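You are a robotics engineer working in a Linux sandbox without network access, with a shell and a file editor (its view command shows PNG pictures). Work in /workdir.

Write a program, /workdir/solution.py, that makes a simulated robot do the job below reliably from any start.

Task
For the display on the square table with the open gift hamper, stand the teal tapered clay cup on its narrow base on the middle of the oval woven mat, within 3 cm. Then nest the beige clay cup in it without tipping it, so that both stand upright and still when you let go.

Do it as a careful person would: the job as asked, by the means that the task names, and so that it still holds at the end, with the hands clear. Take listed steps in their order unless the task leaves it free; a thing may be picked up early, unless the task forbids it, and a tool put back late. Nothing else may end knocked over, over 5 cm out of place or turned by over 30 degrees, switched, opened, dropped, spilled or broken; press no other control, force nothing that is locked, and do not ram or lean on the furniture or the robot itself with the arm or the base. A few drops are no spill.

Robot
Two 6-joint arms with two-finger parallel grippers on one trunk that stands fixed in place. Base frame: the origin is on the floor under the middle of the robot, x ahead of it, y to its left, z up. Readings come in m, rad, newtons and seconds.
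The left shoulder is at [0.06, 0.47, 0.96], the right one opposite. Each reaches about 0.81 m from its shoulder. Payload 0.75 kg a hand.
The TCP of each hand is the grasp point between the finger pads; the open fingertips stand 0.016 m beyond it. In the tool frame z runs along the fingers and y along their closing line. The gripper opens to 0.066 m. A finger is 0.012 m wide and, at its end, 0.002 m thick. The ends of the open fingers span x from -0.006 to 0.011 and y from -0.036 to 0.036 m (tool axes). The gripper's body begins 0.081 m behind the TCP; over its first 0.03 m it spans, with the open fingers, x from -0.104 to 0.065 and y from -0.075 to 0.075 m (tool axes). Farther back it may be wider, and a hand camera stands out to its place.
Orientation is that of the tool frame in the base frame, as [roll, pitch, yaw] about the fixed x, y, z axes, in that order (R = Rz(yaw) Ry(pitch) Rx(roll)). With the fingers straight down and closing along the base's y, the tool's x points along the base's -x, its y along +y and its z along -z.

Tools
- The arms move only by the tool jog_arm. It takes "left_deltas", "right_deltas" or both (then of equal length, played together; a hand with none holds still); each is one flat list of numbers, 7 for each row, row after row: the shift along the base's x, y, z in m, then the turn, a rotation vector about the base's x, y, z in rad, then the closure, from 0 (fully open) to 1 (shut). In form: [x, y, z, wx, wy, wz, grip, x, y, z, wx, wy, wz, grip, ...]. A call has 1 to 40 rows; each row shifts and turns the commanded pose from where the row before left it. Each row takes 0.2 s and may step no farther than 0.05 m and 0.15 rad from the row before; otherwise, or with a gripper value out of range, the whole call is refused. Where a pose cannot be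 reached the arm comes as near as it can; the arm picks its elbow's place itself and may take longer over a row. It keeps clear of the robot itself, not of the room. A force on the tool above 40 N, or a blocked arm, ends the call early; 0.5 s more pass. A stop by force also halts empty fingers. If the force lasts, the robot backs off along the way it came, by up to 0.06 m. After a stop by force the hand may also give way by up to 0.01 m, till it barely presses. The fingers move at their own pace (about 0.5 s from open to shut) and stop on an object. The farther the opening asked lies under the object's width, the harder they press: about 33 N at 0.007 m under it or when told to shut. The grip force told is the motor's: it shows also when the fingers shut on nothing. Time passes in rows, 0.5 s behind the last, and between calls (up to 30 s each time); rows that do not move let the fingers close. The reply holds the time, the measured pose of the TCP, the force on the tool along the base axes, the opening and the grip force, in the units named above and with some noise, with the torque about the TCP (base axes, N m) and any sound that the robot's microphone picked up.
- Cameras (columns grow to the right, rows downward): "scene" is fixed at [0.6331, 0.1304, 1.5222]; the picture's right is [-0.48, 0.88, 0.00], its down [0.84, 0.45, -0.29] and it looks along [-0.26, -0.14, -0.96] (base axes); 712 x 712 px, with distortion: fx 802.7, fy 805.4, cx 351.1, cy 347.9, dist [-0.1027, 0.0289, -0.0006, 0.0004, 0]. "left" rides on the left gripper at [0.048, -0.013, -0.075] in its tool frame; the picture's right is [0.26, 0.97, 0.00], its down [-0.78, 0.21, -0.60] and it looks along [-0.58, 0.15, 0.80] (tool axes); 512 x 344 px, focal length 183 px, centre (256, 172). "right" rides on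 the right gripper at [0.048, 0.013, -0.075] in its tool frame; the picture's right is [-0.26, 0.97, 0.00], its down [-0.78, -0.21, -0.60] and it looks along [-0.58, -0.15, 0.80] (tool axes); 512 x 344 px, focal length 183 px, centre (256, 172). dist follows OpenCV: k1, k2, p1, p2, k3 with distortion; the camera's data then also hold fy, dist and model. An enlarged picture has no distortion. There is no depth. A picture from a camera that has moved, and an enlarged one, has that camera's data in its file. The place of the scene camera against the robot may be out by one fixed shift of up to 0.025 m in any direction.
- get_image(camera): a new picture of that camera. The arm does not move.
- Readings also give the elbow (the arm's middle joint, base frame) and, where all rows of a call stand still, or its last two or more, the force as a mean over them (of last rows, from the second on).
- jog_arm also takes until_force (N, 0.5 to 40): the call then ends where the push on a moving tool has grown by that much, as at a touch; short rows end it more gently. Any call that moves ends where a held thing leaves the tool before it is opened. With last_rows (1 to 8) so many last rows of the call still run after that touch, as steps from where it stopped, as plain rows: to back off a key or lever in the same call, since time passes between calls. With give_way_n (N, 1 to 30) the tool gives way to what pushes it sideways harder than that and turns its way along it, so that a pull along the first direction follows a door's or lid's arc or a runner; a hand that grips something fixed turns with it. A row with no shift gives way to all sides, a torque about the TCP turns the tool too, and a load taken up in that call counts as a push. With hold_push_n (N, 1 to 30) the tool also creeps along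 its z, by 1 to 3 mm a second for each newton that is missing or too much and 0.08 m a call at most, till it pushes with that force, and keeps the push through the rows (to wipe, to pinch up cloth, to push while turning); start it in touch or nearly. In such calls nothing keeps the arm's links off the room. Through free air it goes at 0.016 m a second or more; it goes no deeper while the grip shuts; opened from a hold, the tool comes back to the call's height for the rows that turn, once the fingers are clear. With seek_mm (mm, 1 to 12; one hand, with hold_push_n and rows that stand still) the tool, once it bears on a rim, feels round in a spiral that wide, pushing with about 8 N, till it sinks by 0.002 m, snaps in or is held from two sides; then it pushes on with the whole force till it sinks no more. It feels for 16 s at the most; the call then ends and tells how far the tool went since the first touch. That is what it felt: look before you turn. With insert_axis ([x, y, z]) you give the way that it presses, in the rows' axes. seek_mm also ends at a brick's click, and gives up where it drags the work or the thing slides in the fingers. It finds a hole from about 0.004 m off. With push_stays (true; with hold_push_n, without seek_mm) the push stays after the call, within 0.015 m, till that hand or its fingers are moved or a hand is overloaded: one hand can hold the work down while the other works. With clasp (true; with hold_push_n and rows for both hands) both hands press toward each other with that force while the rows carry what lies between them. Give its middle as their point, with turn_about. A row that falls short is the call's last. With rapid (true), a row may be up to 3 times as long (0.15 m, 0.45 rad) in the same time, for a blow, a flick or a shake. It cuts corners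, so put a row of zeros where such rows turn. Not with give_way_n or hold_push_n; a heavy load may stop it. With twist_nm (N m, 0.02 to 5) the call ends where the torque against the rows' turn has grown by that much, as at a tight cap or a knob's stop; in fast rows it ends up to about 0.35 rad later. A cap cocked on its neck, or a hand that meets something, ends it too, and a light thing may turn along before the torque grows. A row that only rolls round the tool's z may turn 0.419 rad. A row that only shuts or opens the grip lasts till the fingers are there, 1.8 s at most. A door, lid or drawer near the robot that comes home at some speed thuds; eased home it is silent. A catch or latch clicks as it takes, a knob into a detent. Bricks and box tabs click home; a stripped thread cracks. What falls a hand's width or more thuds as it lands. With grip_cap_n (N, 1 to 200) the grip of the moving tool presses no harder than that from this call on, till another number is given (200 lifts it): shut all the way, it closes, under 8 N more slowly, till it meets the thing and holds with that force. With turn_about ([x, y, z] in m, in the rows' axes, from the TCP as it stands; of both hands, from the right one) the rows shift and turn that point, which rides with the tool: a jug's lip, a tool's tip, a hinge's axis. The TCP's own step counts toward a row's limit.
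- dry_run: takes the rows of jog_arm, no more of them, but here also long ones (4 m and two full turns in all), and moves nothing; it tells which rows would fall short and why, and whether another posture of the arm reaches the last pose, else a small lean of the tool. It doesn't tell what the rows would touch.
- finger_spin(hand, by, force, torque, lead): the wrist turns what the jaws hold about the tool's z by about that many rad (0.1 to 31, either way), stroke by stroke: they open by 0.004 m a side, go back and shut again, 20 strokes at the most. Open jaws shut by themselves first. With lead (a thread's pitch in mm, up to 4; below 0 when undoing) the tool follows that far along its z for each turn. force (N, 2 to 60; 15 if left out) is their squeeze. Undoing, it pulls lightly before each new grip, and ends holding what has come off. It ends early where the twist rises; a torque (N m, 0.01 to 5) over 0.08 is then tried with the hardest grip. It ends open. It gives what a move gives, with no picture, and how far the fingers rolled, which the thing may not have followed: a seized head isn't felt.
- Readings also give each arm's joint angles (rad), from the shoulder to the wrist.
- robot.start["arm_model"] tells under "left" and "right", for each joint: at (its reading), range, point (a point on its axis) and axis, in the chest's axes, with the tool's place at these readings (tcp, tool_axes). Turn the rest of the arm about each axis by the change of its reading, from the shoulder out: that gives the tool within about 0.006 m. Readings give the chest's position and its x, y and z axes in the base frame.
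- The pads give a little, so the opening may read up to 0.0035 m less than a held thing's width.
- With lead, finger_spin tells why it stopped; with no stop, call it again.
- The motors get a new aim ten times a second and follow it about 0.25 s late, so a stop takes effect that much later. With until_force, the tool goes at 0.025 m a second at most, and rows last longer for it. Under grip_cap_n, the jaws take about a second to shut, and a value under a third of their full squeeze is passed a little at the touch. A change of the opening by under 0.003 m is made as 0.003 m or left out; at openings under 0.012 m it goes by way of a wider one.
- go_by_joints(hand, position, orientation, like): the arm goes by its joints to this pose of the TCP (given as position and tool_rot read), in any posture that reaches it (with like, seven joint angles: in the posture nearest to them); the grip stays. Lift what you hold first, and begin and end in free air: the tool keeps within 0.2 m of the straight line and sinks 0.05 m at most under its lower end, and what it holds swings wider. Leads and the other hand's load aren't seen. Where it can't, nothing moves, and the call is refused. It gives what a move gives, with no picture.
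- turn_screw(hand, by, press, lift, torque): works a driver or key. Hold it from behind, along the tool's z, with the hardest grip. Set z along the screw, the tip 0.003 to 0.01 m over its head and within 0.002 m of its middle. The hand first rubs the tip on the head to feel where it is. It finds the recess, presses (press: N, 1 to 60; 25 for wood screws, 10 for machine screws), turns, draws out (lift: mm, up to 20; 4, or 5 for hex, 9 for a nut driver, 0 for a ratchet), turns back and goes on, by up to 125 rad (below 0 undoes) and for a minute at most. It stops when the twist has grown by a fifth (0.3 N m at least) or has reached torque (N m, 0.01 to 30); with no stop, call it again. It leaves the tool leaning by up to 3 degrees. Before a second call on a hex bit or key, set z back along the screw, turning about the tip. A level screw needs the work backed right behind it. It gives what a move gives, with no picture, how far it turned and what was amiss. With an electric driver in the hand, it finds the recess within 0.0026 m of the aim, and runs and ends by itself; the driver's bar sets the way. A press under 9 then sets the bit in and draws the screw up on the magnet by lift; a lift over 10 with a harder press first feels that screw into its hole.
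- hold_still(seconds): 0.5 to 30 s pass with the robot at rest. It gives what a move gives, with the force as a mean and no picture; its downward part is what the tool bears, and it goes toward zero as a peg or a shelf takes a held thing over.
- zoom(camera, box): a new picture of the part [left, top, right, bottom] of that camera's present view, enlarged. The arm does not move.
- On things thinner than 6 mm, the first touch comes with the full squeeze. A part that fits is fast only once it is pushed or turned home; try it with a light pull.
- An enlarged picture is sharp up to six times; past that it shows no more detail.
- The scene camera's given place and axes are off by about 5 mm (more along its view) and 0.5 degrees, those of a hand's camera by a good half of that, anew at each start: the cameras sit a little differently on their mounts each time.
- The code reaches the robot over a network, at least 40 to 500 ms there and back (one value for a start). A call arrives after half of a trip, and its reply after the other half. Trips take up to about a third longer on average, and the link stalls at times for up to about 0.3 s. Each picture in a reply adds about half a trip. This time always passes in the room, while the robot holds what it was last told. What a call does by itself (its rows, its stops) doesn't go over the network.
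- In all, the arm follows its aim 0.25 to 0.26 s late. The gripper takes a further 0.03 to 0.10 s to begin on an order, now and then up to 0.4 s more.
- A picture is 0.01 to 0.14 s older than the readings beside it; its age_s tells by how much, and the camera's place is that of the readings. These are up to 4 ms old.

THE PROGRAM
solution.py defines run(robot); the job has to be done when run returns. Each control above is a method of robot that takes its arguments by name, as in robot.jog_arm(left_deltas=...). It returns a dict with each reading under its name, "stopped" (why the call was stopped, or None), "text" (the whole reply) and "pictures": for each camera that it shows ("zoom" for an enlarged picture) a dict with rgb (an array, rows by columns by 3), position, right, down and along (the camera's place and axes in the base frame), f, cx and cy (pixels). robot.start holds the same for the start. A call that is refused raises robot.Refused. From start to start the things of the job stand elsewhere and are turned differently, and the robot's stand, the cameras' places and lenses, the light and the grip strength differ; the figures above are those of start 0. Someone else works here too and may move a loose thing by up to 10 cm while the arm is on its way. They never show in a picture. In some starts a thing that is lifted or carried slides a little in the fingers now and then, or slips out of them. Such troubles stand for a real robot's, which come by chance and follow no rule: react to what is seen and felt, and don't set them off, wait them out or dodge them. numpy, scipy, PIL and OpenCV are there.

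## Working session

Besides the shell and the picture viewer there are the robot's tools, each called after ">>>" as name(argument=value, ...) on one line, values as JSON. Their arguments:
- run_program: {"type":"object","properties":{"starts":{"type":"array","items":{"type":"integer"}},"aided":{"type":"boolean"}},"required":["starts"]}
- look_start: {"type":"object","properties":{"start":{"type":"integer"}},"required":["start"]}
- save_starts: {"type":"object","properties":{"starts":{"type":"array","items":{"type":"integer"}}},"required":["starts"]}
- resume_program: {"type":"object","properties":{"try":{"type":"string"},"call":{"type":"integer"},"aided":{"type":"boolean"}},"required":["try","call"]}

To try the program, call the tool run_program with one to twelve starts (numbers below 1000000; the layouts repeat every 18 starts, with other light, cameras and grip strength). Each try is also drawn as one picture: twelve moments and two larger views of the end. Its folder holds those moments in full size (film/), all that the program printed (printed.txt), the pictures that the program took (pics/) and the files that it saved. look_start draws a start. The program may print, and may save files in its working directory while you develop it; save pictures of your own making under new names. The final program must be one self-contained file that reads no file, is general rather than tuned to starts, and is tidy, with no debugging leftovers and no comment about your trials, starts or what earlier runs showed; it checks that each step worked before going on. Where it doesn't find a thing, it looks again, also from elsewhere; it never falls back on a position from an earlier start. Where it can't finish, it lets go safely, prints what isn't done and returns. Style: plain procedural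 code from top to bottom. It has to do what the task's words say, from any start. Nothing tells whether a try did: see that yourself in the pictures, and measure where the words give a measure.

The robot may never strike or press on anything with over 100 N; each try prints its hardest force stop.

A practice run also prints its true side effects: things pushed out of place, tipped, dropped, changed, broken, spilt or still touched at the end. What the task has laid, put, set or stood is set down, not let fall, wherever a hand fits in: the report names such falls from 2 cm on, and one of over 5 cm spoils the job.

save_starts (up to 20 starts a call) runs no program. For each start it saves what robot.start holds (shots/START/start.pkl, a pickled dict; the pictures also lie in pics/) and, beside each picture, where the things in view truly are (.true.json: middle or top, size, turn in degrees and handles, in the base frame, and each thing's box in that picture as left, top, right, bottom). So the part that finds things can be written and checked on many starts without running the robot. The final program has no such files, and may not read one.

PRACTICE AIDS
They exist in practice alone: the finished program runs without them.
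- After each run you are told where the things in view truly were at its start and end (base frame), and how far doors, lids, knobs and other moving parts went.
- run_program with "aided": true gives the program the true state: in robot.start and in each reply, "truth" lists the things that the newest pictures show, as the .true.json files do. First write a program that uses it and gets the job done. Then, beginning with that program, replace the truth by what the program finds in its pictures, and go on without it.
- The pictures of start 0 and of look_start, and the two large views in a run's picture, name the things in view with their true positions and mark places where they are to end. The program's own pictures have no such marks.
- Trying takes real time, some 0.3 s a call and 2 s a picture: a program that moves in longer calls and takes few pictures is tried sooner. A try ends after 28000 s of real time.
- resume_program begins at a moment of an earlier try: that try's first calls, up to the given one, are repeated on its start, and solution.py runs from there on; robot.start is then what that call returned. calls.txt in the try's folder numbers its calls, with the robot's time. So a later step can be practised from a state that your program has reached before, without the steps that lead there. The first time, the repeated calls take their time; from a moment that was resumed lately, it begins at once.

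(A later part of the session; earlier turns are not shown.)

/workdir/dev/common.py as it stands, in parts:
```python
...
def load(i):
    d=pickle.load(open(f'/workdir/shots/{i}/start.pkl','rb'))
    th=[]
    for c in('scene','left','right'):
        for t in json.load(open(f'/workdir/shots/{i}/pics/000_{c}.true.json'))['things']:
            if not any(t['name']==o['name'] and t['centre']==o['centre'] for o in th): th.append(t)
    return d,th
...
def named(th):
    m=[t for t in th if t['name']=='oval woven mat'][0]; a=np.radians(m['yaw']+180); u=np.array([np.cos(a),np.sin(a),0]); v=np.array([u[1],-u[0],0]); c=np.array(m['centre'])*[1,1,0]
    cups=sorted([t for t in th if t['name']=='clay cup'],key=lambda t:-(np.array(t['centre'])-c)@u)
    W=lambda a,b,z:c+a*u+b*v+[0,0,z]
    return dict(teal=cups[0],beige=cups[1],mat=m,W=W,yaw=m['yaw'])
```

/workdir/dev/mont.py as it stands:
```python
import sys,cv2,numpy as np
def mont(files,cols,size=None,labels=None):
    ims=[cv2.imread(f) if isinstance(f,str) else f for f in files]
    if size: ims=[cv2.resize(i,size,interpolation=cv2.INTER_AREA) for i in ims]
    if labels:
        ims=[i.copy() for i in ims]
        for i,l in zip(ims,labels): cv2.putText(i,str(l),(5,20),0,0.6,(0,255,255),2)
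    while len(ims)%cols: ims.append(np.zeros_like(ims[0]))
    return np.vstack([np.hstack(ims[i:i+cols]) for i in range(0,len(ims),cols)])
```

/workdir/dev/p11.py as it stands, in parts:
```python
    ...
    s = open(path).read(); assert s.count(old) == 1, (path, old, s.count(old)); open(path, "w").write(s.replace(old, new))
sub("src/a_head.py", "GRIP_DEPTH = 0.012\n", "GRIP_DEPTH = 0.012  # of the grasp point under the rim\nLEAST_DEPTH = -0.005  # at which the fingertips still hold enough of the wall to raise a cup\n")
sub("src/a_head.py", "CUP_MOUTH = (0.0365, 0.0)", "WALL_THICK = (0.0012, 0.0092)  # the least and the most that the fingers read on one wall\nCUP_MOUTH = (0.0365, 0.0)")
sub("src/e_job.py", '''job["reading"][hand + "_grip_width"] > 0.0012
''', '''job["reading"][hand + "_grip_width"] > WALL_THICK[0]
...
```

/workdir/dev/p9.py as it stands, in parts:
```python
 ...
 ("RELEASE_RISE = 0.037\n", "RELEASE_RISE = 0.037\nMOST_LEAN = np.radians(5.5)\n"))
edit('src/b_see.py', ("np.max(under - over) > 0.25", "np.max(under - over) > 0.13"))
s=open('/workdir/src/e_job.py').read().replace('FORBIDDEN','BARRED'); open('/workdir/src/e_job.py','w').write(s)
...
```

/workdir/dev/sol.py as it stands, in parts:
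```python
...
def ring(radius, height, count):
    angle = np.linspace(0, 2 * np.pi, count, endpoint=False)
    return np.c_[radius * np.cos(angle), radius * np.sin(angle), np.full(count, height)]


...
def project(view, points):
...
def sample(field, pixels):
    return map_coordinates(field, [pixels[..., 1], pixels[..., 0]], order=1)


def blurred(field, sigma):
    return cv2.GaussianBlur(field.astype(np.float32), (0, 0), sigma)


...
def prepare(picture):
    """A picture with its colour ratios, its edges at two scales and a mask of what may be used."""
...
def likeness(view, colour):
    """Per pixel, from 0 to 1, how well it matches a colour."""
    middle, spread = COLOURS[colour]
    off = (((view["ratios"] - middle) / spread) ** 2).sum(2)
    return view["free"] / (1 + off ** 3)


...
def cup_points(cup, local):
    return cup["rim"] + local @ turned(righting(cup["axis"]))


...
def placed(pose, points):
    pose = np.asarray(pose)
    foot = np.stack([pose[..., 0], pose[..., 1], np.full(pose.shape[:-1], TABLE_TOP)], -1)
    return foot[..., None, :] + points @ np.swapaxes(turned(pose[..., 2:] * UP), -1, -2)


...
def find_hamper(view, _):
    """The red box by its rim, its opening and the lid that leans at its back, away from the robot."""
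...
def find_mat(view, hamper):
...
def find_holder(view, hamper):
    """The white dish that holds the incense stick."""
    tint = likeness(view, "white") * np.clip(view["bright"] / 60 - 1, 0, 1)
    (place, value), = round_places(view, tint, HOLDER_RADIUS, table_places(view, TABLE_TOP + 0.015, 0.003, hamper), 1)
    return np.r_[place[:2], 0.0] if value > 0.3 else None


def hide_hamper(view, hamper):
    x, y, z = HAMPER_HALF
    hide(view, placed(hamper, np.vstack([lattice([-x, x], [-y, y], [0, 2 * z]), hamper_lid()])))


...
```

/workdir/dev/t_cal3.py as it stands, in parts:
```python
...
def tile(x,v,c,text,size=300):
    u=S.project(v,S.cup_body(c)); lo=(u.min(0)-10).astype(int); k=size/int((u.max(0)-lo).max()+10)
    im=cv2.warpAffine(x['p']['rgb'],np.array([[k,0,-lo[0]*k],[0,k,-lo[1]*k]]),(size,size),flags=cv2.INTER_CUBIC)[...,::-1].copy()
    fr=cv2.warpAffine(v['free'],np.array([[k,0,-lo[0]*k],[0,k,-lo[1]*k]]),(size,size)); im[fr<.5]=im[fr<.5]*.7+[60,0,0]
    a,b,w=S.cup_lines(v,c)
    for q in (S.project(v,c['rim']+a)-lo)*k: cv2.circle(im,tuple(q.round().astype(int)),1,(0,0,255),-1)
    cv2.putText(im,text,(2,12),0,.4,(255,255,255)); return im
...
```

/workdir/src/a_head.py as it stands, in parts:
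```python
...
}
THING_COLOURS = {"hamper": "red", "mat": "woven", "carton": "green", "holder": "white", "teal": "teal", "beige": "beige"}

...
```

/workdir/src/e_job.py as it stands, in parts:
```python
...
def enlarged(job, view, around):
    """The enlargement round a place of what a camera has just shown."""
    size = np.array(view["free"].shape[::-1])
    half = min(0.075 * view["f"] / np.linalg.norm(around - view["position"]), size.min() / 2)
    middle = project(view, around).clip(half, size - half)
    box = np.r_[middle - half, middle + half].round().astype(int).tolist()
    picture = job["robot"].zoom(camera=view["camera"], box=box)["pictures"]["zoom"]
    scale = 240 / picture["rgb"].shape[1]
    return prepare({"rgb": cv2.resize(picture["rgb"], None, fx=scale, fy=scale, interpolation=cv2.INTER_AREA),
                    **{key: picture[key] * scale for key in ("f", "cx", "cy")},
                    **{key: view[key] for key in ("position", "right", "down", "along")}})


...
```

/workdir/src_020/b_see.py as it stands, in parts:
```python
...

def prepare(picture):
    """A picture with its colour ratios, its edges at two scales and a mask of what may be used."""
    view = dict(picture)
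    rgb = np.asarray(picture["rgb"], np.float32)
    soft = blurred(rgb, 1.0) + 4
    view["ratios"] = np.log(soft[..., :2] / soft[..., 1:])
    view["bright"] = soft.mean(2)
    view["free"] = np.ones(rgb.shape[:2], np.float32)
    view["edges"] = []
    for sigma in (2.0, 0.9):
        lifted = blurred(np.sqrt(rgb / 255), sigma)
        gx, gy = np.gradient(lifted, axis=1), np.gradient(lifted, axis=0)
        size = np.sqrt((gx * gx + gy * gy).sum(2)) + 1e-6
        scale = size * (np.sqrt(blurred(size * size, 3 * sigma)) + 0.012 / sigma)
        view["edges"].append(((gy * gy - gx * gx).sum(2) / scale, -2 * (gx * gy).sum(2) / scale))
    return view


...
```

```bash
cd /workdir && f=runs/023_start159/log.txt; grep -E "survey|plan" $f | grep -oE "plan .*|'mat': [^]]*]|'teal': [^]]*]|'beige': [^]]*]" | tr '\n' ' ' | sed 's/plan/\nplan/g' | cut -c1-330; echo; grep -E "spot (teal under|beige released)|LOWERED|SETDOWN" $f | cut -c1-150; echo; grep -v "    look" $f | awk '/^#25[0-9] /{p=1} /^#266 /{p=0} p' | cut -c1-240
```

```text
'mat': [0.428, 0.034, 0.717] 'beige': [0.451, -0.161, 0.701] 'teal': [0.546, 0.207, 0.701] 
plan teal ('cost 0.43', 'left', (-1.0), array([21., 12.]), 'turn -12', [[0.546, 0.207, 0.729], [0.487, 0.12, 0.729], [0.428, 0.034, 0.735]]) 
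plan teal ('cost 0.37', 'left', (-1.0), array([14., 12.]), 'turn -6', [[0.546, 0.207, 0.729], [0.487, 0.12, 0.729], [0.428, 0.034, 0.735]]) 
plan teal ('cost 0.39', 'left', (-1.0), array([14.,  6.]), 'turn 0', [[0.546, 0.207, 0.729], [0.487, 0.12, 0.729], [0.428, 0.034, 0.735]]) 
plan teal ('cost 0.51', 'left', (-1.0), array([14.,  6.]), 'turn 0', [[0.546, 0.207, 0.729], [0.487, 0.12, 0.729], [0.428, 0.034, 0.735]]) 'mat': [0.423, 0.03, 0.782] 'beige': [0.453, -0.161, 0.701] 'teal': [0.434, 0.034, 0.707] 
plan beige ('cost 3.74', 'right', (-1.0), array([ 14., 120.]), 'turn -6', [[0.453, -0.161, 0.729], [0.474, -0.062, 0.729], [0.434, 0.034, 0.813]]) 
plan beige ('cost 3.15', 'right', (-1.0), array([ 14., 120.]), 'turn -6', [[0.453, -0.161, 0.729], [0.474, -0.062, 0.729], [0.434, 0.034, 0.813]]) 'mat': [0.406, 0.011, 0.969] 'beige': [0.431, 0.034, 0.746] 'teal': [0.431, 0.034, 0.707] 
plan beige ('cost 3.52', 'right', (-1.0), array([21., 48.]), 'turn 54', [[0.431, 0.034, 0.82], [0.456, -0.056, 0.82], [0.451, -0.161, 0.82]]) 
plan beige ('cost 4.56', 'right', (1.0), array([28., 66.]), 'turn -102', [[0.431, 0.034, 0.82], [0.441, -0.056, 0.82], [0.451, -0.161, 0.82]]) 
plan beige ('cost 3.90', 'right', (1.0), array([28., 66.]), 'turn -102', [[0.431, 0.034, 0.82], [0.441, -0.056, 0.82], [0.451, -0.161, 0.82]]) 'mat': [0.417, 0.024, 0.811] 'beige': [0.46, -0.156, 0.701] 'teal': [0.433, 0.038, 0.707] 
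plan teal ('cost 0.30', 'left', (-1.0), array([ 21., -12.]), 'turn 0', [[0.433, 0.038, 0.735], [0.433, 0.038, 0.735], [0.417, 0.024, 0.735]]) 
plan teal ('cost 0.34', 'left', (-1.0), array([21., -6.]), 'turn 0', [[0.433, 0.038, 0.735], [0.433, 0.038, 0.735], [0.417, 0.024, 0.735]]) 
plan teal ('cost 0.30', 'left', (-1.0), array([21., -6.]), 'turn 0', [[0.433, 0.038, 0.735], [0.433, 0.038, 0.735], [0.417, 0.024, 0.735]]) 'mat': [0.409, 0.032, 0.907] 'beige': [0.471, -0.143, 0.701] 'teal': [0.411, 0.033, 0.707] 
plan beige ('cost 4.24', 'right', (-1.0), array([ 21., 102.]), 'turn -48', [[0.471, -0.143, 0.729], [0.459, -0.061, 0.729], [0.411, 0.033, 0.813]]) 
plan beige ('cost 3.80', 'right', (-1.0), array([ 21., 102.]), 'turn -54', [[0.471, -0.143, 0.729], [0.459, -0.061, 0.729], [0.411, 0.033, 0.813]]) 'mat': [0.428, 0.034, 0.719] 'mat': [0.428, 0.034, 0.722] 'mat': [0.428, 0.034, 0.719] 

    SETDOWN aim [0.4277 0.0337 0.707 ] high 5.3
    spot teal under rim [0.4342 0.0337 0.709 ] moved [ 0.6 -0.7  2. ] tilt [-0.4 -0. ] val 0.61 seen 0.66 sharp 1.14 tint 0.46
    LOWERED aim [0.4342 0.0337 0.709 ] high 42.9
    spot beige released rim [0.4363 0.0315 0.7506] moved [ 2.1 -2.1  2.1] tilt [2.6 0.7] val 0.75 seen 0.58 sharp 1.30 tint 0.68
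    LOWERED aim [0.4358 0.0333 0.709 ] high 41.2
    spot beige released rim [0.4396 0.0324 0.7489] moved [ 3.8 -0.9  0.3] tilt [ 2.7 -0.8] val 0.80 seen 0.61 sharp 1.36 tint 0.69
    SETDOWN aim [ 0.4515 -0.1608  0.701 ] high -5.0
    SETDOWN aim [0.4165 0.0238 0.707 ] high 1.1

#250 get_image right
    spot beige near rim [ 0.4713 -0.1428  0.7027] moved [ 0.2  0.3 -0.7] tilt [-1.1  0.3] val 0.91 seen 0.71 sharp 1.22 tint 0.59
  ** beige:r21
#251 299.4s r 1 rows d=[ 1. -1. -6.] -> [0.4421, -0.1598, 0.692] err [-1.  1. -1.] deg [-0. -0.  0.] F [-11.3, -6.3, 8.3] w 0.0445/0N 
#252 300.6s r 2 rows d=[0. 0. 0.] -> [0.4436, -0.1593, 0.6917] err [ 2.  1. -0.] deg [ 0. -0. -0.] F [-3.4, -2.0, 4.4] w 0.0059/24N 
#253 301.6s r 2 rows d=[ 0. -0. 28.] -> [0.4404, -0.1616, 0.703] err [ -3.  -2. -17.] deg [-1.  1. -0.] F [10.2, 6.5, -11.8] w 0.0083/0N 
#254 302.5s r 2 rows d=[ 3.  2. 17.] -> [0.4426, -0.1589, 0.7182] err [-1.  0. -2.] deg [-0.  0.  0.] F [10.4, 7.9, -13.0] w 0.0058/24N 
#255 get_image right
    spot beige held rim [ 0.4721 -0.1372  0.7243] moved [ 1.8  4.9 -3. ] tilt [2.  0.6] val 0.55 seen 0.39 sharp 1.15 tint 0.50
#256 305.1s r 7 rows d=[-10.  70.   5.] -> [0.4383, -0.0896, 0.739] err [ 5. -0. 16.] deg [ 1. -1. -0.] F [-14.3, -12.6, 4.3] w 0.0058/24N 
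#257 306.1s r 2 rows d=[ -5.   0. -16.] -> [0.4335, -0.0885, 0.7238] err [1. 1. 1.] deg [ 0. -0.  0.] F [-5.1, -6.0, 5.4] w 0.0058/24N 
#258 get_image right
    spot beige held rim [ 0.4597 -0.0591  0.7307] moved [ 0.3  0.3 -0.1] tilt [ 0.2 -1.1] val 0.68 seen 0.39 sharp 1.39 tint 0.52
#259 308.4s r 5 rows d=[-5. 10. 83.] -> [0.4263, -0.0802, 0.7872] err [ -2.  -1. -20.] deg [-1.  1.  0.] F [13.9, 10.4, -9.7] w 0.0058/24N 
#260 309.4s r 2 rows d=[ 2.  1. 20.] -> [0.4265, -0.0807, 0.8022] err [-2. -2. -5.] deg [-1.  1.  0.] F [-1.0, -0.2, -10.4] w 0.0058/24N 
#261 get_image right
    spot beige held rim [ 0.4575 -0.062   0.8074] moved [ 0.1  0.1 -0.2] tilt [-1.1  0.9] val 0.65 seen 0.39 sharp 1.33 tint 0.71
#262 313.5s r 11 rows d=[-40. 124.   5.] -> [0.3933, 0.0465, 0.8279] err [ 7.  3. 21.] deg [-1. -3. -0.] F [7.2, 14.5, 1.1] w 0.0000/17N stopped in row 11 (right hand): the held thing left the tool; the commanded pose is now the measured on
  ** #262!stopped in row 11 (right hand): the held thing lef
#263 314.7s r 2 rows d=[0. 0. 0.] -> [0.3931, 0.0464, 0.8276] err [-0. -0. -0.] deg [0. 0. 0.] F [6.7, 13.1, 0.4] w 0.0301/0N 
#264 316.1s r 4 rows d=[ 0.  0. 50.] -> [0.3925, 0.0428, 0.8587] err [ -1.  -4. -19.] deg [-2.  1.  0.] F [0.2, 0.4, -8.7] w 0.0301/0N 
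#265 317.0s r 2 rows d=[ 1.  4. 19.] -> [0.3947, 0.0471, 0.8773] err [ 1.  1. -1.] deg [-1. -0. -0.] F [-0.4, -2.5, -7.3] w 0.0301/0N 
```

View /workdir/runs/023_start159/film.png

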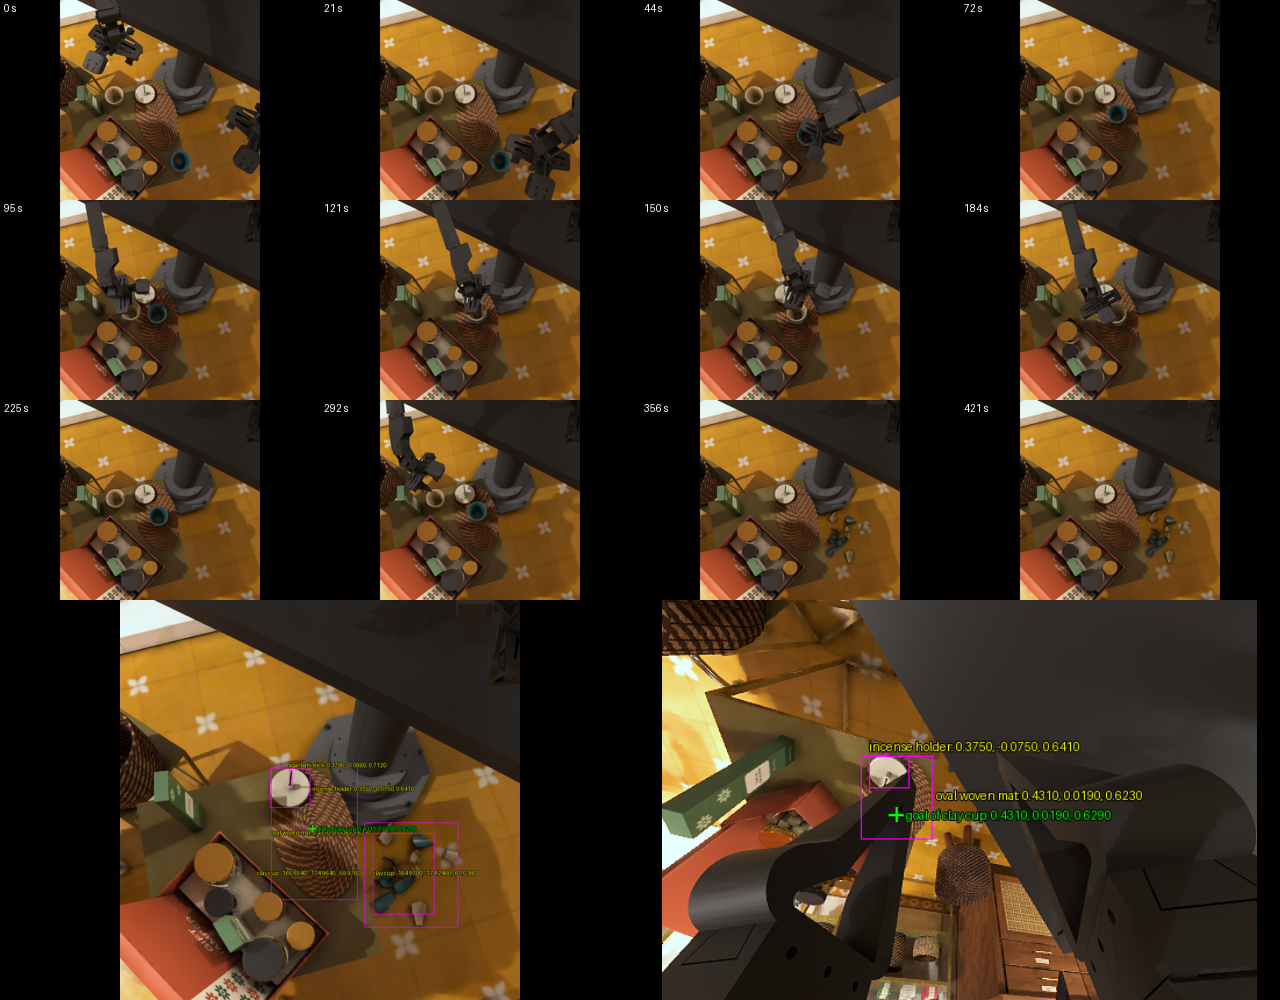

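```bash
cd /workdir/dev && cat > t_mat.py <<'EOF'
import pickle,glob,sys,numpy as np,cv2, sol as S
# collect scene pictures of all runs into one cache
out=[]
for f in sorted(glob.glob('/workdir/runs/01[6-9]_*/log.pkl')+glob.glob('/workdir/runs/02*/log.pkl')):
    L=pickle.load(open(f,'rb'))
    pics=[(e[0],e[3]['pictures']['scene']) for e in L if e[1]=='get_image' and e[2].get('camera')=='scene']
    out.append((f.split('/')[3],pics))
pickle.dump(out,open('/workdir/dev/scenes.pkl','wb'))
print(len(out),sum(len(p) for _,p in out))
EOF
python t_mat.py; cat > t_mat2.py <<'EOF'
import pickle,numpy as np,cv2, sol as S
D=dict(pickle.load(open('scenes.pkl','rb')))
pics=D['023_start159']
tiles=[]
for n,p in (pics[0],pics[2]):
    v=S.prepare(dict(p,camera='scene')); h=S.find_hamper(v,None); S.hide_hamper(v,h); m=S.find_mat(v,h)
    shade=np.log(v["bright"]); weave=np.clip(S.blurred(np.abs(shade-S.blurred(shade,2.5)),3)/0.03-0.5,0,1); woven=S.likeness(v,"woven")
    field=woven*(1.5*weave-0.5)-np.maximum(S.likeness(v,"olive"),S.likeness(v,"ochre"))*(1-woven)
    c=S.project(v,np.r_[m[:2],.626]).astype(int); sl=np.s_[c[1]-150:c[1]+150,c[0]-120:c[0]+120]
    im=np.array(p['rgb']).copy(); cv2.polylines(im,[S.project(v,S.placed(m,S.ring(1,1,40)*[*S.MAT_HALF,.006])).round().astype(np.int32)],True,(0,255,0),1)
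    g=lambda a:np.repeat((a.clip(0,1)*255).astype(np.uint8)[...,None],3,2)
    tiles.append(np.hstack([im[sl],g(woven)[sl],g(weave)[sl],g(field/2+.5)[sl]]))
cv2.imwrite('/workdir/view/z.png',cv2.resize(np.vstack(tiles)[...,::-1],None,fx=1.3,fy=1.3))
EOF
python t_mat2.py
```

```text
92 357
```

View /workdir/view/z.png

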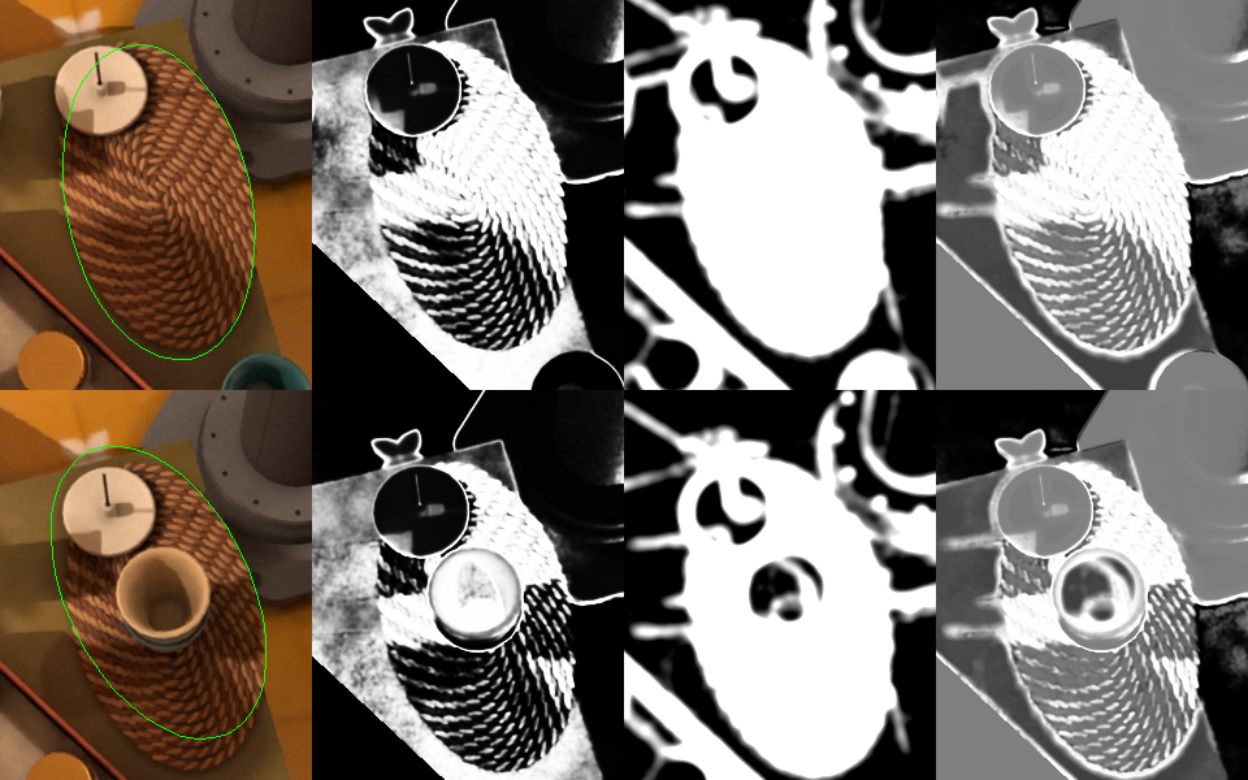

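```bash
cd /workdir/dev && ls ../shots | wc -l && ls ../shots | tr '\n' ' ' | cut -c1-600; echo; cat common.py; cat > t_mat3.py <<'EOF'
import pickle,sys,numpy as np,cv2,re, sol as S
from common import *
from multiprocessing import Pool
D=pickle.load(open('scenes.pkl','rb'))
items=[(name+'#%d'%n,int(re.search(r'start(\d+)',name)[1])%18,p) for name,pics in D for n,p in pics]
def prep(it):
    name,i,p=it
    v=S.prepare(dict(p,camera='scene')); h=S.find_hamper(v,None); S.hide_hamper(v,h); ho=S.find_holder(v,h)
    d,th=load(i); N=named(th); W=N['W']
    exp=W(0,0,0)[:2]+ho[:2]-W(-.106,.027,0)[:2]
    m=S.find_mat(v,h)
    return name,h,ho,np.r_[exp,np.radians(N['yaw'])],m
if __name__=='__main__':
    with Pool(2) as P: R=P.map(prep,items,8)
    pickle.dump(R,open('matref.pkl','wb'))
    e=np.array([np.linalg.norm(r[4][:2]-r[3][:2]) if r[4] is not None else 1 for r in R])*1000
    print(np.percentile(e,[50,90,97,100]))
    for k in np.argsort(-e)[:25]: print(R[k][0],'%.1f'%e[k])
EOF
OMP_NUM_THREADS=1 OPENBLAS_NUM_THREADS=1 timeout 570 python t_mat3.py
```

```text
58
0 1 10 11 12 13 14 15 16 17 18 19 2 20 21 22 23 24 25 26 27 28 29 3 30 31 32 33 34 35 36 37 38 39 4 40 41 42 43 44 45 46 47 48 49 5 50 51 52 53 57 6 60 7 75 78 8 9 

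import json,pickle,cv2,numpy as np,sys
sys.path.insert(0,'/workdir/dev')
from mont import mont
def load(i):
    d=pickle.load(open(f'/workdir/shots/{i}/start.pkl','rb'))
    th=[]
    for c in('scene','left','right'):
        for t in json.load(open(f'/workdir/shots/{i}/pics/000_{c}.true.json'))['things']:
            if not any(t['name']==o['name'] and t['centre']==o['centre'] for o in th): th.append(t)
    return d,th
def proj(p,P):
    P=np.atleast_2d(P)-p['position']
    x=P@p['right']/(P@p['along']); y=P@p['down']/(P@p['along'])
    if 'dist' in p:
        k1,k2,p1,p2,k3=p['dist']; r=x*x+y*y; g=1+k1*r+k2*r*r+k3*r**3
        x,y=x*g+2*p1*x*y+p2*(r+2*x*x), y*g+p1*(r+2*y*y)+2*p2*x*y
    return np.c_[p['cx']+p['f']*x,p['cy']+p.get('fy',p['f'])*y]
def circ(c,r,n=60):
    a=np.linspace(0,2*np.pi,n,endpoint=False)
    return np.c_[c[0]+r*np.cos(a),c[1]+r*np.sin(a),np.full(n,c[2])]
from scipy.spatial.transform import Rotation as Rot
from scipy.optimize import least_squares
def thing_pts(t):
    c=np.array(t['centre']); s=np.array(t['size'])/2; n=t['name']
    if t['tilt']>3: return None
    a=np.linspace(0,2*np.pi,48,endpoint=False); e=np.c_[np.cos(a),np.sin(a)]
    def ring(k,z): return np.c_[e*s[:2]*k,np.full(48,z)]
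    if n=='clay cup': L=np.vstack([ring(1,s[2]),ring(.88,-0.0),ring(.6,-s[2])])
    elif n in('incense box','hamper box','hamper insert','display table'): L=np.array([[x,y,z] for x in(-1,1) for y in(-1,1) for z in(-1,1)])*s
    elif 'jar' in n: L=np.vstack([ring(.95,s[2]),ring(1,0),ring(1,-s[2])])
    elif n=='oval woven mat': L=np.vstack([ring(1,s[2]),ring(1,-s[2])])
    elif n=='incense holder': L=np.vstack([ring(1,-s[2]),ring(1,-s[2]+0.01)])
    else: return None
    return c+Rot.from_euler('z',t['yaw'],degrees=True).apply(L)
def moved(p,x):
    R=Rot.from_rotvec(x[3:]); q=dict(p); q['position']=np.array(p['position'])+x[:3]
    for k in('right','down','along'): q[k]=R.apply(np.array(p[k]))
    return q
def true_cam(p,things,verbose=False):
    T=[(thing_pts(t),np.array(t['box'],float),t['name']) for t in things if 'box' in t]
    T=[(P,b,n) for P,b,n in T if P is not None and ((P-p['position'])@p['along']).min()>0.03 and np.abs(b).max()<900]
    def res(x):
        q=moved(p,x); o=[]
        for P,b,n in T:
            u=proj(q,P); o.append(np.r_[u.min(0),u.max(0)]-b)
        return np.r_[np.concatenate(o),x[:3]/0.03,x[3:]/0.3]
    s=least_squares(res,np.zeros(6),x_scale=0.01); s=least_squares(res,s.x,loss='cauchy',f_scale=1,x_scale=0.01)
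    r=res(s.x)[:-6]
    if verbose:
        for (P,b,n),e in zip(T,r.reshape(-1,4)): print('    ',n,b,e.round(1))
    return s.x,np.median(np.abs(r)),len(T)
import os
STARTS=sorted(int(x) for x in os.listdir('/workdir/shots'))
def scene_true(i):
    f=f'/workdir/shots/{i}/cam.pkl'; d,th=load(i)
    if not os.path.exists(f):
        x,e,n=true_cam(d['pictures']['scene'],json.load(open(f'/workdir/shots/{i}/pics/000_scene.true.json'))['things']); pickle.dump(x,open(f,'wb'))
    return d,th,moved(d['pictures']['scene'],pickle.load(open(f,'rb')))
def named(th):
    m=[t for t in th if t['name']=='oval woven mat'][0]; a=np.radians(m['yaw']+180); u=np.array([np.cos(a),np.sin(a),0]); v=np.array([u[1],-u[0],0]); c=np.array(m['centre'])*[1,1,0]
    cups=sorted([t for t in th if t['name']=='clay cup'],key=lambda t:-(np.array(t['centre'])-c)@u)
    W=lambda a,b,z:c+a*u+b*v+[0,0,z]
    return dict(teal=cups[0],beige=cups[1],mat=m,W=W,yaw=m['yaw'])multiprocessing.pool.RemoteTraceback: 
"""
Traceback (most recent call last):
  File "/workdir/dev/t_mat3.py", line 10, in prep
    exp=W(0,0,0)[:2]+ho[:2]-W(-.106,.027,0)[:2]
                     ~~^^^^
TypeError: 'NoneType' object is not subscriptable
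"""

The above exception was the direct cause of the following exception:

Traceback (most recent call last):
  File "/workdir/dev/t_mat3.py", line 14, in <module>
    with Pool(2) as P: R=P.map(prep,items,8)
                         ~~~~~^^^^^^^^^^^^^^
TypeError: 'NoneType' object is not subscriptable
```

```bash
cd /workdir/dev && cat > t_mat3.py <<'EOF'
import pickle,sys,numpy as np,cv2,re, sol as S
from common import *
from multiprocessing import Pool
cv2.setNumThreads(1)
D=pickle.load(open('scenes.pkl','rb'))
def prep(it):
    name,pics=it; i=int(re.search(r'start(\d+)',name)[1])%18; out=[]
    for n,p in pics:
        v=S.prepare(dict(p,camera='scene')); h=S.find_hamper(v,None); S.hide_hamper(v,h); ho=S.find_holder(v,h)
        out.append([name+'#%d'%n,h,ho,None,S.find_mat(v,h)])
    d,th=load(i); N=named(th); W=N['W']
    hs=[o[2] for o in out if o[2] is not None]
    exp=W(0,0,0)[:2]+(np.median(hs,0)[:2]-W(-.106,.027,0)[:2] if hs else np.nan)
    for o in out: o[3]=np.r_[exp,np.radians(N['yaw'])]
    return out
if __name__=='__main__':
    with Pool(2) as P: R=sum(P.map(prep,D,2),[])
    pickle.dump(R,open('matref.pkl','wb'))
    print('no holder',[r[0] for r in R if r[2] is None])
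    e=np.nan_to_num(np.array([np.linalg.norm(r[4][:2]-r[3][:2]) if r[4] is not None else 1 for r in R])*1000)
    print(np.percentile(e,[50,90,97,100]))
    for k in np.argsort(-e)[:25]: print(R[k][0],'%.1f'%e[k])
EOF
time OMP_NUM_THREADS=1 OPENBLAS_NUM_THREADS=1 timeout 570 python t_mat3.py
```

```text
no holder ['023_start159#3', '023_start159#47', '023_start159#138', '023_start159#194', '023_start159#234', '023_start159#268', '023_start159#299', '023_start159#330']
[   3.1973768     6.01218849    8.04914365 1000.        ]
023_start159#234 1000.0
023_start159#47 1000.0
023_start159#194 1000.0
019_start109#43 12.9
021_start109#131 12.1
021_start127#111 9.9
021_start109#3 8.7
019_start109#3 8.6
016_start9#38 8.3
021_start130#3 8.2
021_start130#45 8.1
016_start9#3 8.0
018_start32#3 7.9
021_start130#95 7.9
018_start32#40 7.9
016_start9#88 7.7
020_start125#3 7.4
018_start32#85 7.3
023_start144#3 7.2
020_start125#50 7.2
017_start28#3 7.1
020_start125#66 6.8
023_start144#18 6.7
017_start28#120 6.6
018_start39#40 6.6
real	2m29.803s
user	4m33.233s
sys	0m11.862s
```

```bash
cd /workdir/dev && cat > t_wb.py <<'EOF'
import pickle,sys,numpy as np,cv2,re, sol as S
from common import *
np.set_printoptions(suppress=True,precision=2,linewidth=220)
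D=dict(pickle.load(open('scenes.pkl','rb'))); R={r[0]:r for r in pickle.load(open('matref.pkl','rb'))}
def mode(v,mid,rad,w=None):
    r=v['ratios'].reshape(-1,2); ok=(v['bright'].ravel()>25)
    H=np.histogram2d(*r[ok].T,bins=[np.arange(m-rad,m+rad+1e-6,0.01) for m in mid])[0]
    H=S.blurred(H,3); k=np.unravel_index(H.argmax(),H.shape); return np.array(mid)-rad+0.01*(np.array(k)+.5)
rows=[];names=[];seen=set()
for name,pics in D.items():
    s=int(re.search(r'start(\d+)',name)[1])
    if s in seen: continue
    seen.add(s)
    n,p=pics[0]; _,h,ho,exp,m=R[name+'#%d'%n]
    d,th=load(s%18); N=named(th); W=N['W']
    off=np.r_[h[:2]-W(.15,.19,0)[:2],0]
    v=S.prepare(dict(p,camera='scene'))
    def col(P): 
        u=S.project(v,P+off); return [np.median(S.sample(v['ratios'][...,k],u)) for k in(0,1)]
    holder=col(W(-.106,.027,.635)+S.ring(.028,0,30)); mat=col(W(0.03,0,.626)+np.vstack([S.ring(.05,0,60),S.ring(.03,0,40)]))
    teal=col(np.r_[N['teal']['centre'][:2],.695]+S.ring(.028,0,30)); beige=col(np.r_[N['beige']['centre'][:2],.695]+S.ring(.028,0,30))
    table=col(np.array([W(a,b,.62) for a in np.linspace(-.09,-.03,5) for b in np.linspace(.1,.13,3)]))
    rows.append(np.r_[mode(v,(0.05,0.05),.35),mode(v,(.45,1.2),.55),holder,mat,table,teal,beige]); names.append(s)
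rows=np.array(rows); pickle.dump((names,rows),open('wb.pkl','wb'))
print('grey, floor, holder, mat, table, teal, beige')
print('mean',rows.mean(0)); print('sd  ',rows.std(0))
for nm,c in(('grey',0),('floor',2),('holder',4)):
    ref=np.tile(rows[:,c:c+2],7); print(nm,'sd',(rows-ref).std(0),'max',abs(rows-ref-(rows-ref).mean(0)).max(0))
print('raw max',abs(rows-rows.mean(0)).max(0))
for k in np.argsort(-np.abs(rows[:,4:6]-rows[:,4:6].mean(0)).sum(1))[:8]: print(names[k],rows[k])
EOF
python t_wb.py; cd ..; python - <<'EOF'
import glob,re,collections,numpy as np
T=collections.defaultdict(list)
for f in sorted(glob.glob('runs/01[6-9]_*/log.txt')+glob.glob('runs/02*/log.txt')):
    t=collections.defaultdict(list)
    for l in open(f):
        m=re.search(r'spot (\w+) (\w+) rim .* tint ([\d.]+)',l)
        if m: t[m[1],'scene' if m[2]=='mapping' else 'hand'].append(float(m[3]))
    for k in t: T[k].append((round(float(np.median(t[k])),2),f[14:17]))
for k in T: print(k,sorted(T[k])[:8],np.median([x for x,_ in T[k]]))
EOF
```

```text
grey, floor, holder, mat, table, teal, beige
mean [ 0.08  0.08  0.39  1.19  0.05  0.15  0.4   0.45  0.22  0.59 -0.68  0.01  0.24  0.42]
sd   [0.04 0.03 0.04 0.06 0.04 0.03 0.05 0.06 0.04 0.06 0.06 0.04 0.03 0.04]
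grey sd [0.   0.   0.03 0.05 0.03 0.02 0.03 0.04 0.03 0.06 0.04 0.02 0.03 0.04] max [0.   0.   0.08 0.17 0.1  0.1  0.06 0.1  0.06 0.18 0.1  0.07 0.09 0.15]
floor sd [0.03 0.05 0.   0.   0.04 0.05 0.04 0.07 0.04 0.09 0.05 0.06 0.04 0.07] max [0.08 0.17 0.   0.   0.17 0.18 0.12 0.18 0.09 0.24 0.15 0.18 0.09 0.27]
holder sd [0.03 0.02 0.04 0.05 0.   0.   0.04 0.05 0.04 0.07 0.05 0.03 0.03 0.04] max [0.1  0.1  0.17 0.18 0.   0.   0.1  0.12 0.09 0.17 0.13 0.12 0.09 0.13]
raw max [0.17 0.12 0.17 0.22 0.16 0.11 0.17 0.14 0.16 0.17 0.2  0.15 0.13 0.11]
159 [ 0.25  0.2   0.56  1.21  0.2   0.24  0.58  0.57  0.38  0.74 -0.48  0.16  0.37  0.5 ]
135 [ 0.05  0.09  0.33  1.17 -0.07  0.1   0.37  0.45  0.19  0.64 -0.73 -0.    0.21  0.42]
104 [ 0.09  0.07  0.45  1.02  0.    0.04  0.41  0.44  0.21  0.56 -0.66  0.02  0.2   0.35]
31 [ 0.04  0.01  0.34  1.15 -0.03  0.08  0.34  0.36  0.19  0.48 -0.69 -0.07  0.2   0.34]
142 [ 0.07  0.02  0.3   1.08 -0.01  0.07  0.34  0.35  0.22  0.58 -0.68 -0.04  0.24  0.39]
126 [ 0.08  0.09  0.47  1.15 -0.05  0.12  0.41  0.47  0.2   0.64 -0.67  0.04  0.22  0.39]
109 [ 0.16  0.12  0.49  1.1   0.13  0.19  0.5   0.56  0.29  0.62 -0.6   0.08  0.29  0.41]
3 [-0.01  0.01  0.38  1.11  0.01  0.07  0.33  0.36  0.16  0.57 -0.73 -0.06  0.19  0.39]
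('beige', 'scene') [(0.48, '128'), (0.53, '124'), (0.55, '31/'), (0.56, '11/'), (0.56, '135'), (0.56, '140'), (0.57, '119'), (0.58, '142')] 0.79
('teal', 'scene') [(0.44, '23/'), (0.48, '26/'), (0.55, '112'), (0.55, '113'), (0.56, '22/'), (0.56, '23/'), (0.57, '109'), (0.57, '109')] 0.735
('teal', 'hand') [(0.25, '127'), (0.27, '109'), (0.27, '109'), (0.29, '104'), (0.29, '105'), (0.29, '23/'), (0.3, '23/'), (0.31, '101')] 0.39
('beige', 'hand') [(0.39, '142'), (0.42, '115'), (0.44, '39/'), (0.45, '120'), (0.45, '138'), (0.46, '130'), (0.49, '148'), (0.49, '31/')] 0.66
```

```bash
cd /workdir/dev && cat > t_wb2.py <<'EOF'
import pickle,glob,sys,numpy as np,cv2,re, sol as S
np.set_printoptions(suppress=True,precision=2,linewidth=220)
def mode(r,mid,rad):
    H=np.histogram2d(*r.T,bins=[np.arange(m-rad,m+rad+1e-6,0.01) for m in mid])[0]
    H=S.blurred(H,3); k=np.unravel_index(H.argmax(),H.shape); return np.array(mid)-rad+0.01*(np.array(k)+.5)
rows={'teal':[],'beige':[]}; seen=set()
for f in sorted(glob.glob('/workdir/runs/01[6-9]_*/log.pkl')+glob.glob('/workdir/runs/02*/log.pkl')):
    s=int(re.search(r'start(\d+)',f)[1])
    if s in seen: continue
    seen.add(s)
    L=pickle.load(open(f,'rb')); done=set(); pic=lk=None
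    for n,name,k,r in L:
        if name=='get_image' and k['camera']!='scene': pic=r['pictures'][k['camera']]
        if name=='look': lk=(k['hand'],r)
        if name=='spot' and r and k['a'][0]=='standing' and k['colour'] not in done:
            done.add(k['colour']); hand,q=lk
            v=S.prepare(dict(pic,**q['cam'])); 
            P=S.project(v,np.vstack([S.cup_points(r,S.ring(.0375,0,56)),S.cup_points(r,S.ring(.034,0,56))]))
            col=[np.median(S.sample(v['ratios'][...,j],P)) for j in(0,1)]
            pos,ax=q['pose']
            F=S.project(v,pos+np.array([[x,sd*(q['width']/2+y),z] for sd in(-1,1) for z,y in((-0.0,.003),(-.01,.005),(-.02,.008),(-.03,.01),(-.04,.012)) for x in(0.0,.004,.008)])@ax.T)
            fin=[np.median(S.sample(v['ratios'][...,j],F)) for j in(0,1)]
            st=S.prepare(L[0][3]['pictures'][hand])
            g=lambda v:mode(v['ratios'][v['bright']>20],(.05,.05),.35)
            rows[k['colour']].append(np.r_[s,col,fin,g(v),g(st),np.median(S.sample(v['bright'],F))])
for c,R in rows.items():
    R=np.array(R); print(c,len(R),'mean',R.mean(0),'sd',R.std(0))
    for nm,j in(('none',None),('finger',3),('mode',5),('startmode',7)):
        d=R[:,1:3]-(R[:,j:j+2] if j else 0); print('  ',nm,d.std(0),abs(d-d.mean(0)).max(0))
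    for k in np.argsort(-abs(R[:,1:3]-R[:,1:3].mean(0)).sum(1))[:5]: print('   ',R[k])
EOF
python t_wb2.py
```

```text
teal 86 mean [91.17 -0.23  0.05  0.27  0.35  0.19  0.24  0.18  0.23 30.56] sd [51.91  0.1   0.03  0.05  0.1   0.09  0.09  0.05  0.06  7.19]
   none [0.1  0.03] [0.3  0.08]
   finger [0.1 0.1] [0.32 0.27]
   mode [0.13 0.09] [0.29 0.25]
   startmode [0.09 0.05] [0.26 0.17]
    [39.   -0.53  0.01  0.18  0.29  0.02  0.12  0.01  0.09 26.22]
    [151.     0.     0.     0.28   0.49   0.12   0.23   0.17   0.25  33.67]
    [114.    -0.44  -0.02   0.25   0.21   0.08   0.11   0.18   0.17  24.01]
    [ 3.   -0.45 -0.01  0.23  0.26  0.21  0.24  0.21  0.24 29.69]
    [11.    0.    0.02  0.18  0.25  0.15  0.18  0.16  0.18 44.24]
beige 84 mean [92.73  0.19  0.35  0.22  0.29  0.13  0.16  0.15  0.17 34.19] sd [51.51  0.03  0.03  0.05  0.06  0.06  0.08  0.06  0.06  6.81]
   none [0.03 0.03] [0.09 0.08]
   finger [0.04 0.05] [0.09 0.14]
   mode [0.06 0.09] [0.11 0.17]
   startmode [0.05 0.07] [0.15 0.21]
    [108.     0.28   0.41   0.33   0.33   0.16   0.12   0.21   0.18  27.07]
    [142.     0.11   0.27   0.21   0.24   0.11   0.15   0.11   0.11  34.85]
    [33.    0.13  0.28  0.24  0.29  0.09  0.07  0.23  0.27 34.91]
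    [149.     0.25   0.39   0.31   0.36   0.15   0.14   0.18   0.18  27.03]
    [106.     0.14   0.29   0.19   0.28   0.12   0.18   0.14   0.2   41.2 ]
```

```bash
cd /workdir && cat > dev/p12.py <<'EOF'
def sub(path, old, new):
    s = open(path).read(); assert s.count(old) == 1, (path, old, s.count(old)); open(path, "w").write(s.replace(old, new))
sub("src/a_head.py", '''THING_COLOURS =''', '''ROBOT_GREY = (0.08, 0.08)
THING_COLOURS =''')
sub("src/b_see.py", '''def prepare(picture):
    """A picture with its colour ratios, its edges at two scales and a mask of what may be used."""''', '''def colour_cast(ratios):
    """How far the commonest nearly grey colour, which in the scene picture is the robot's own, is off."""
    counts, steps, _ = np.histogram2d(*(ratios - ROBOT_GREY).reshape(-1, 2).T, np.arange(-0.305, 0.31, 0.01))
    return steps[list(np.unravel_index(np.argmax(blurred(counts, 3)), counts.shape))] + 0.005


def prepare(picture):
    """A picture with its colour ratios, its edges at two scales and a mask of what may be used."""''')
sub("src/b_see.py", '''    view["ratios"] = np.log(soft[..., :2] / soft[..., 1:])
''', '''    ratios = np.log(soft[..., :2] / soft[..., 1:])
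    view["cast"] = colour_cast(ratios) if view.get("camera") == "scene" else view.get("cast", 0.0)
    view["ratios"] = (ratios - view["cast"]).astype(np.float32)
''')
sub("src/e_job.py", '''for key in ("position", "right", "down", "along")}})''', '''for key in ("position", "right", "down", "along", "cast")}})''')
EOF
python dev/p12.py && bash dev/build.sh && cd dev && python - <<'EOF'
import pickle,numpy as np,sol as S
np.set_printoptions(suppress=True,precision=2,linewidth=220)
D=pickle.load(open('scenes.pkl','rb'))
C=[(name,np.array([S.prepare(dict(p,camera='scene'))['cast'] for n,p in pics])) for name,pics in D]
print('max spread within a run',sorted([(round(np.ptp(c,axis=0).max(),2),n) for n,c in C])[-5:])
print(sorted([(round(abs(c).max(),2),n) for n,c in C])[-6:])
EOF
OMP_NUM_THREADS=1 OPENBLAS_NUM_THREADS=1 timeout 500 python t_mat3.py
```

```text
max spread within a run [(np.float64(0.01), '021_start128'), (np.float64(0.01), '023_start148'), (np.float64(0.01), '023_start150'), (np.float64(0.01), '023_start152'), (np.float64(0.07), '017_start26')]
[(np.float64(0.08), '021_start109'), (np.float64(0.09), '016_start3'), (np.float64(0.09), '021_start130'), (np.float64(0.1), '016_start10'), (np.float64(0.11), '017_start26'), (np.float64(0.17), '023_start159')]
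no holder []
[3.19218328 6.02583034 7.1489663  8.56235491]
021_start130#3 8.6
018_start32#40 7.8
018_start32#3 7.8
017_start28#120 7.8
022_start140#125 7.7
022_start140#3 7.7
017_start28#39 7.7
020_start125#50 7.6
017_start28#3 7.6
020_start125#3 7.5
018_start32#85 7.3
021_start130#45 7.1
020_start125#66 7.1
020_start125#119 6.9
016_start9#38 6.8
021_start38#3 6.8
018_start38#3 6.7
022_start140#43 6.7
016_start9#88 6.7
016_start9#3 6.6
023_start159#234 6.5
021_start130#95 6.4
023_start144#3 6.4
022_start134#143 6.4
021_start109#131 6.3
```

```bash
cd /workdir/dev && cat > t_mat4.py <<'EOF'
import pickle,sys,numpy as np,cv2,re, sol as S
from multiprocessing import Pool
cv2.setNumThreads(1)
D=pickle.load(open('scenes.pkl','rb')); R={r[0]:r for r in pickle.load(open('matref.pkl','rb'))}
rng=np.random.default_rng(1)
casts=[(0,0),(.1,.1),(-.1,-.1),(.1,-.06),(-.1,.06)]
def one(it):
    name,pics=it; n,p=pics[-1]; _,h,ho,exp,m=R[name+'#%d'%n]; out=[]
    v=S.prepare(dict(p,camera='scene')); S.hide_hamper(v,h); r0=v['ratios']
    for c in casts:
        v['ratios']=(r0+c).astype(np.float32); q=S.find_mat(v,h)
        out.append(99 if q is None else 1000*np.linalg.norm(q[:2]-exp[:2]))
    return out
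if __name__=='__main__':
    sub=D[::2]
    with Pool(2) as P: E=np.array(P.map(one,sub,2))
    for c,e in zip(casts,E.T): print(c,np.percentile(e,[50,90,100]).round(1),(e>12).sum(),(e==99).sum(),sub[e.argmax()][0])
EOF
time OMP_NUM_THREADS=1 OPENBLAS_NUM_THREADS=1 timeout 500 python t_mat4.py
```

```text
(0, 0) [3.  6.4 7.8] 0 0 017_start28
(0.1, 0.1) [ 3.1 15.8 99. ] 6 1 021_start127
(-0.1, -0.1) [  3.5  99.  485.5] 11 9 022_start142
(0.1, -0.06) [12.4 23.8 47.4] 26 0 021_start127
(-0.1, 0.06) [  3.8   7.2 523.8] 4 1 018_start36
real	0m26.956s
user	0m49.813s
sys	0m0.823s
```

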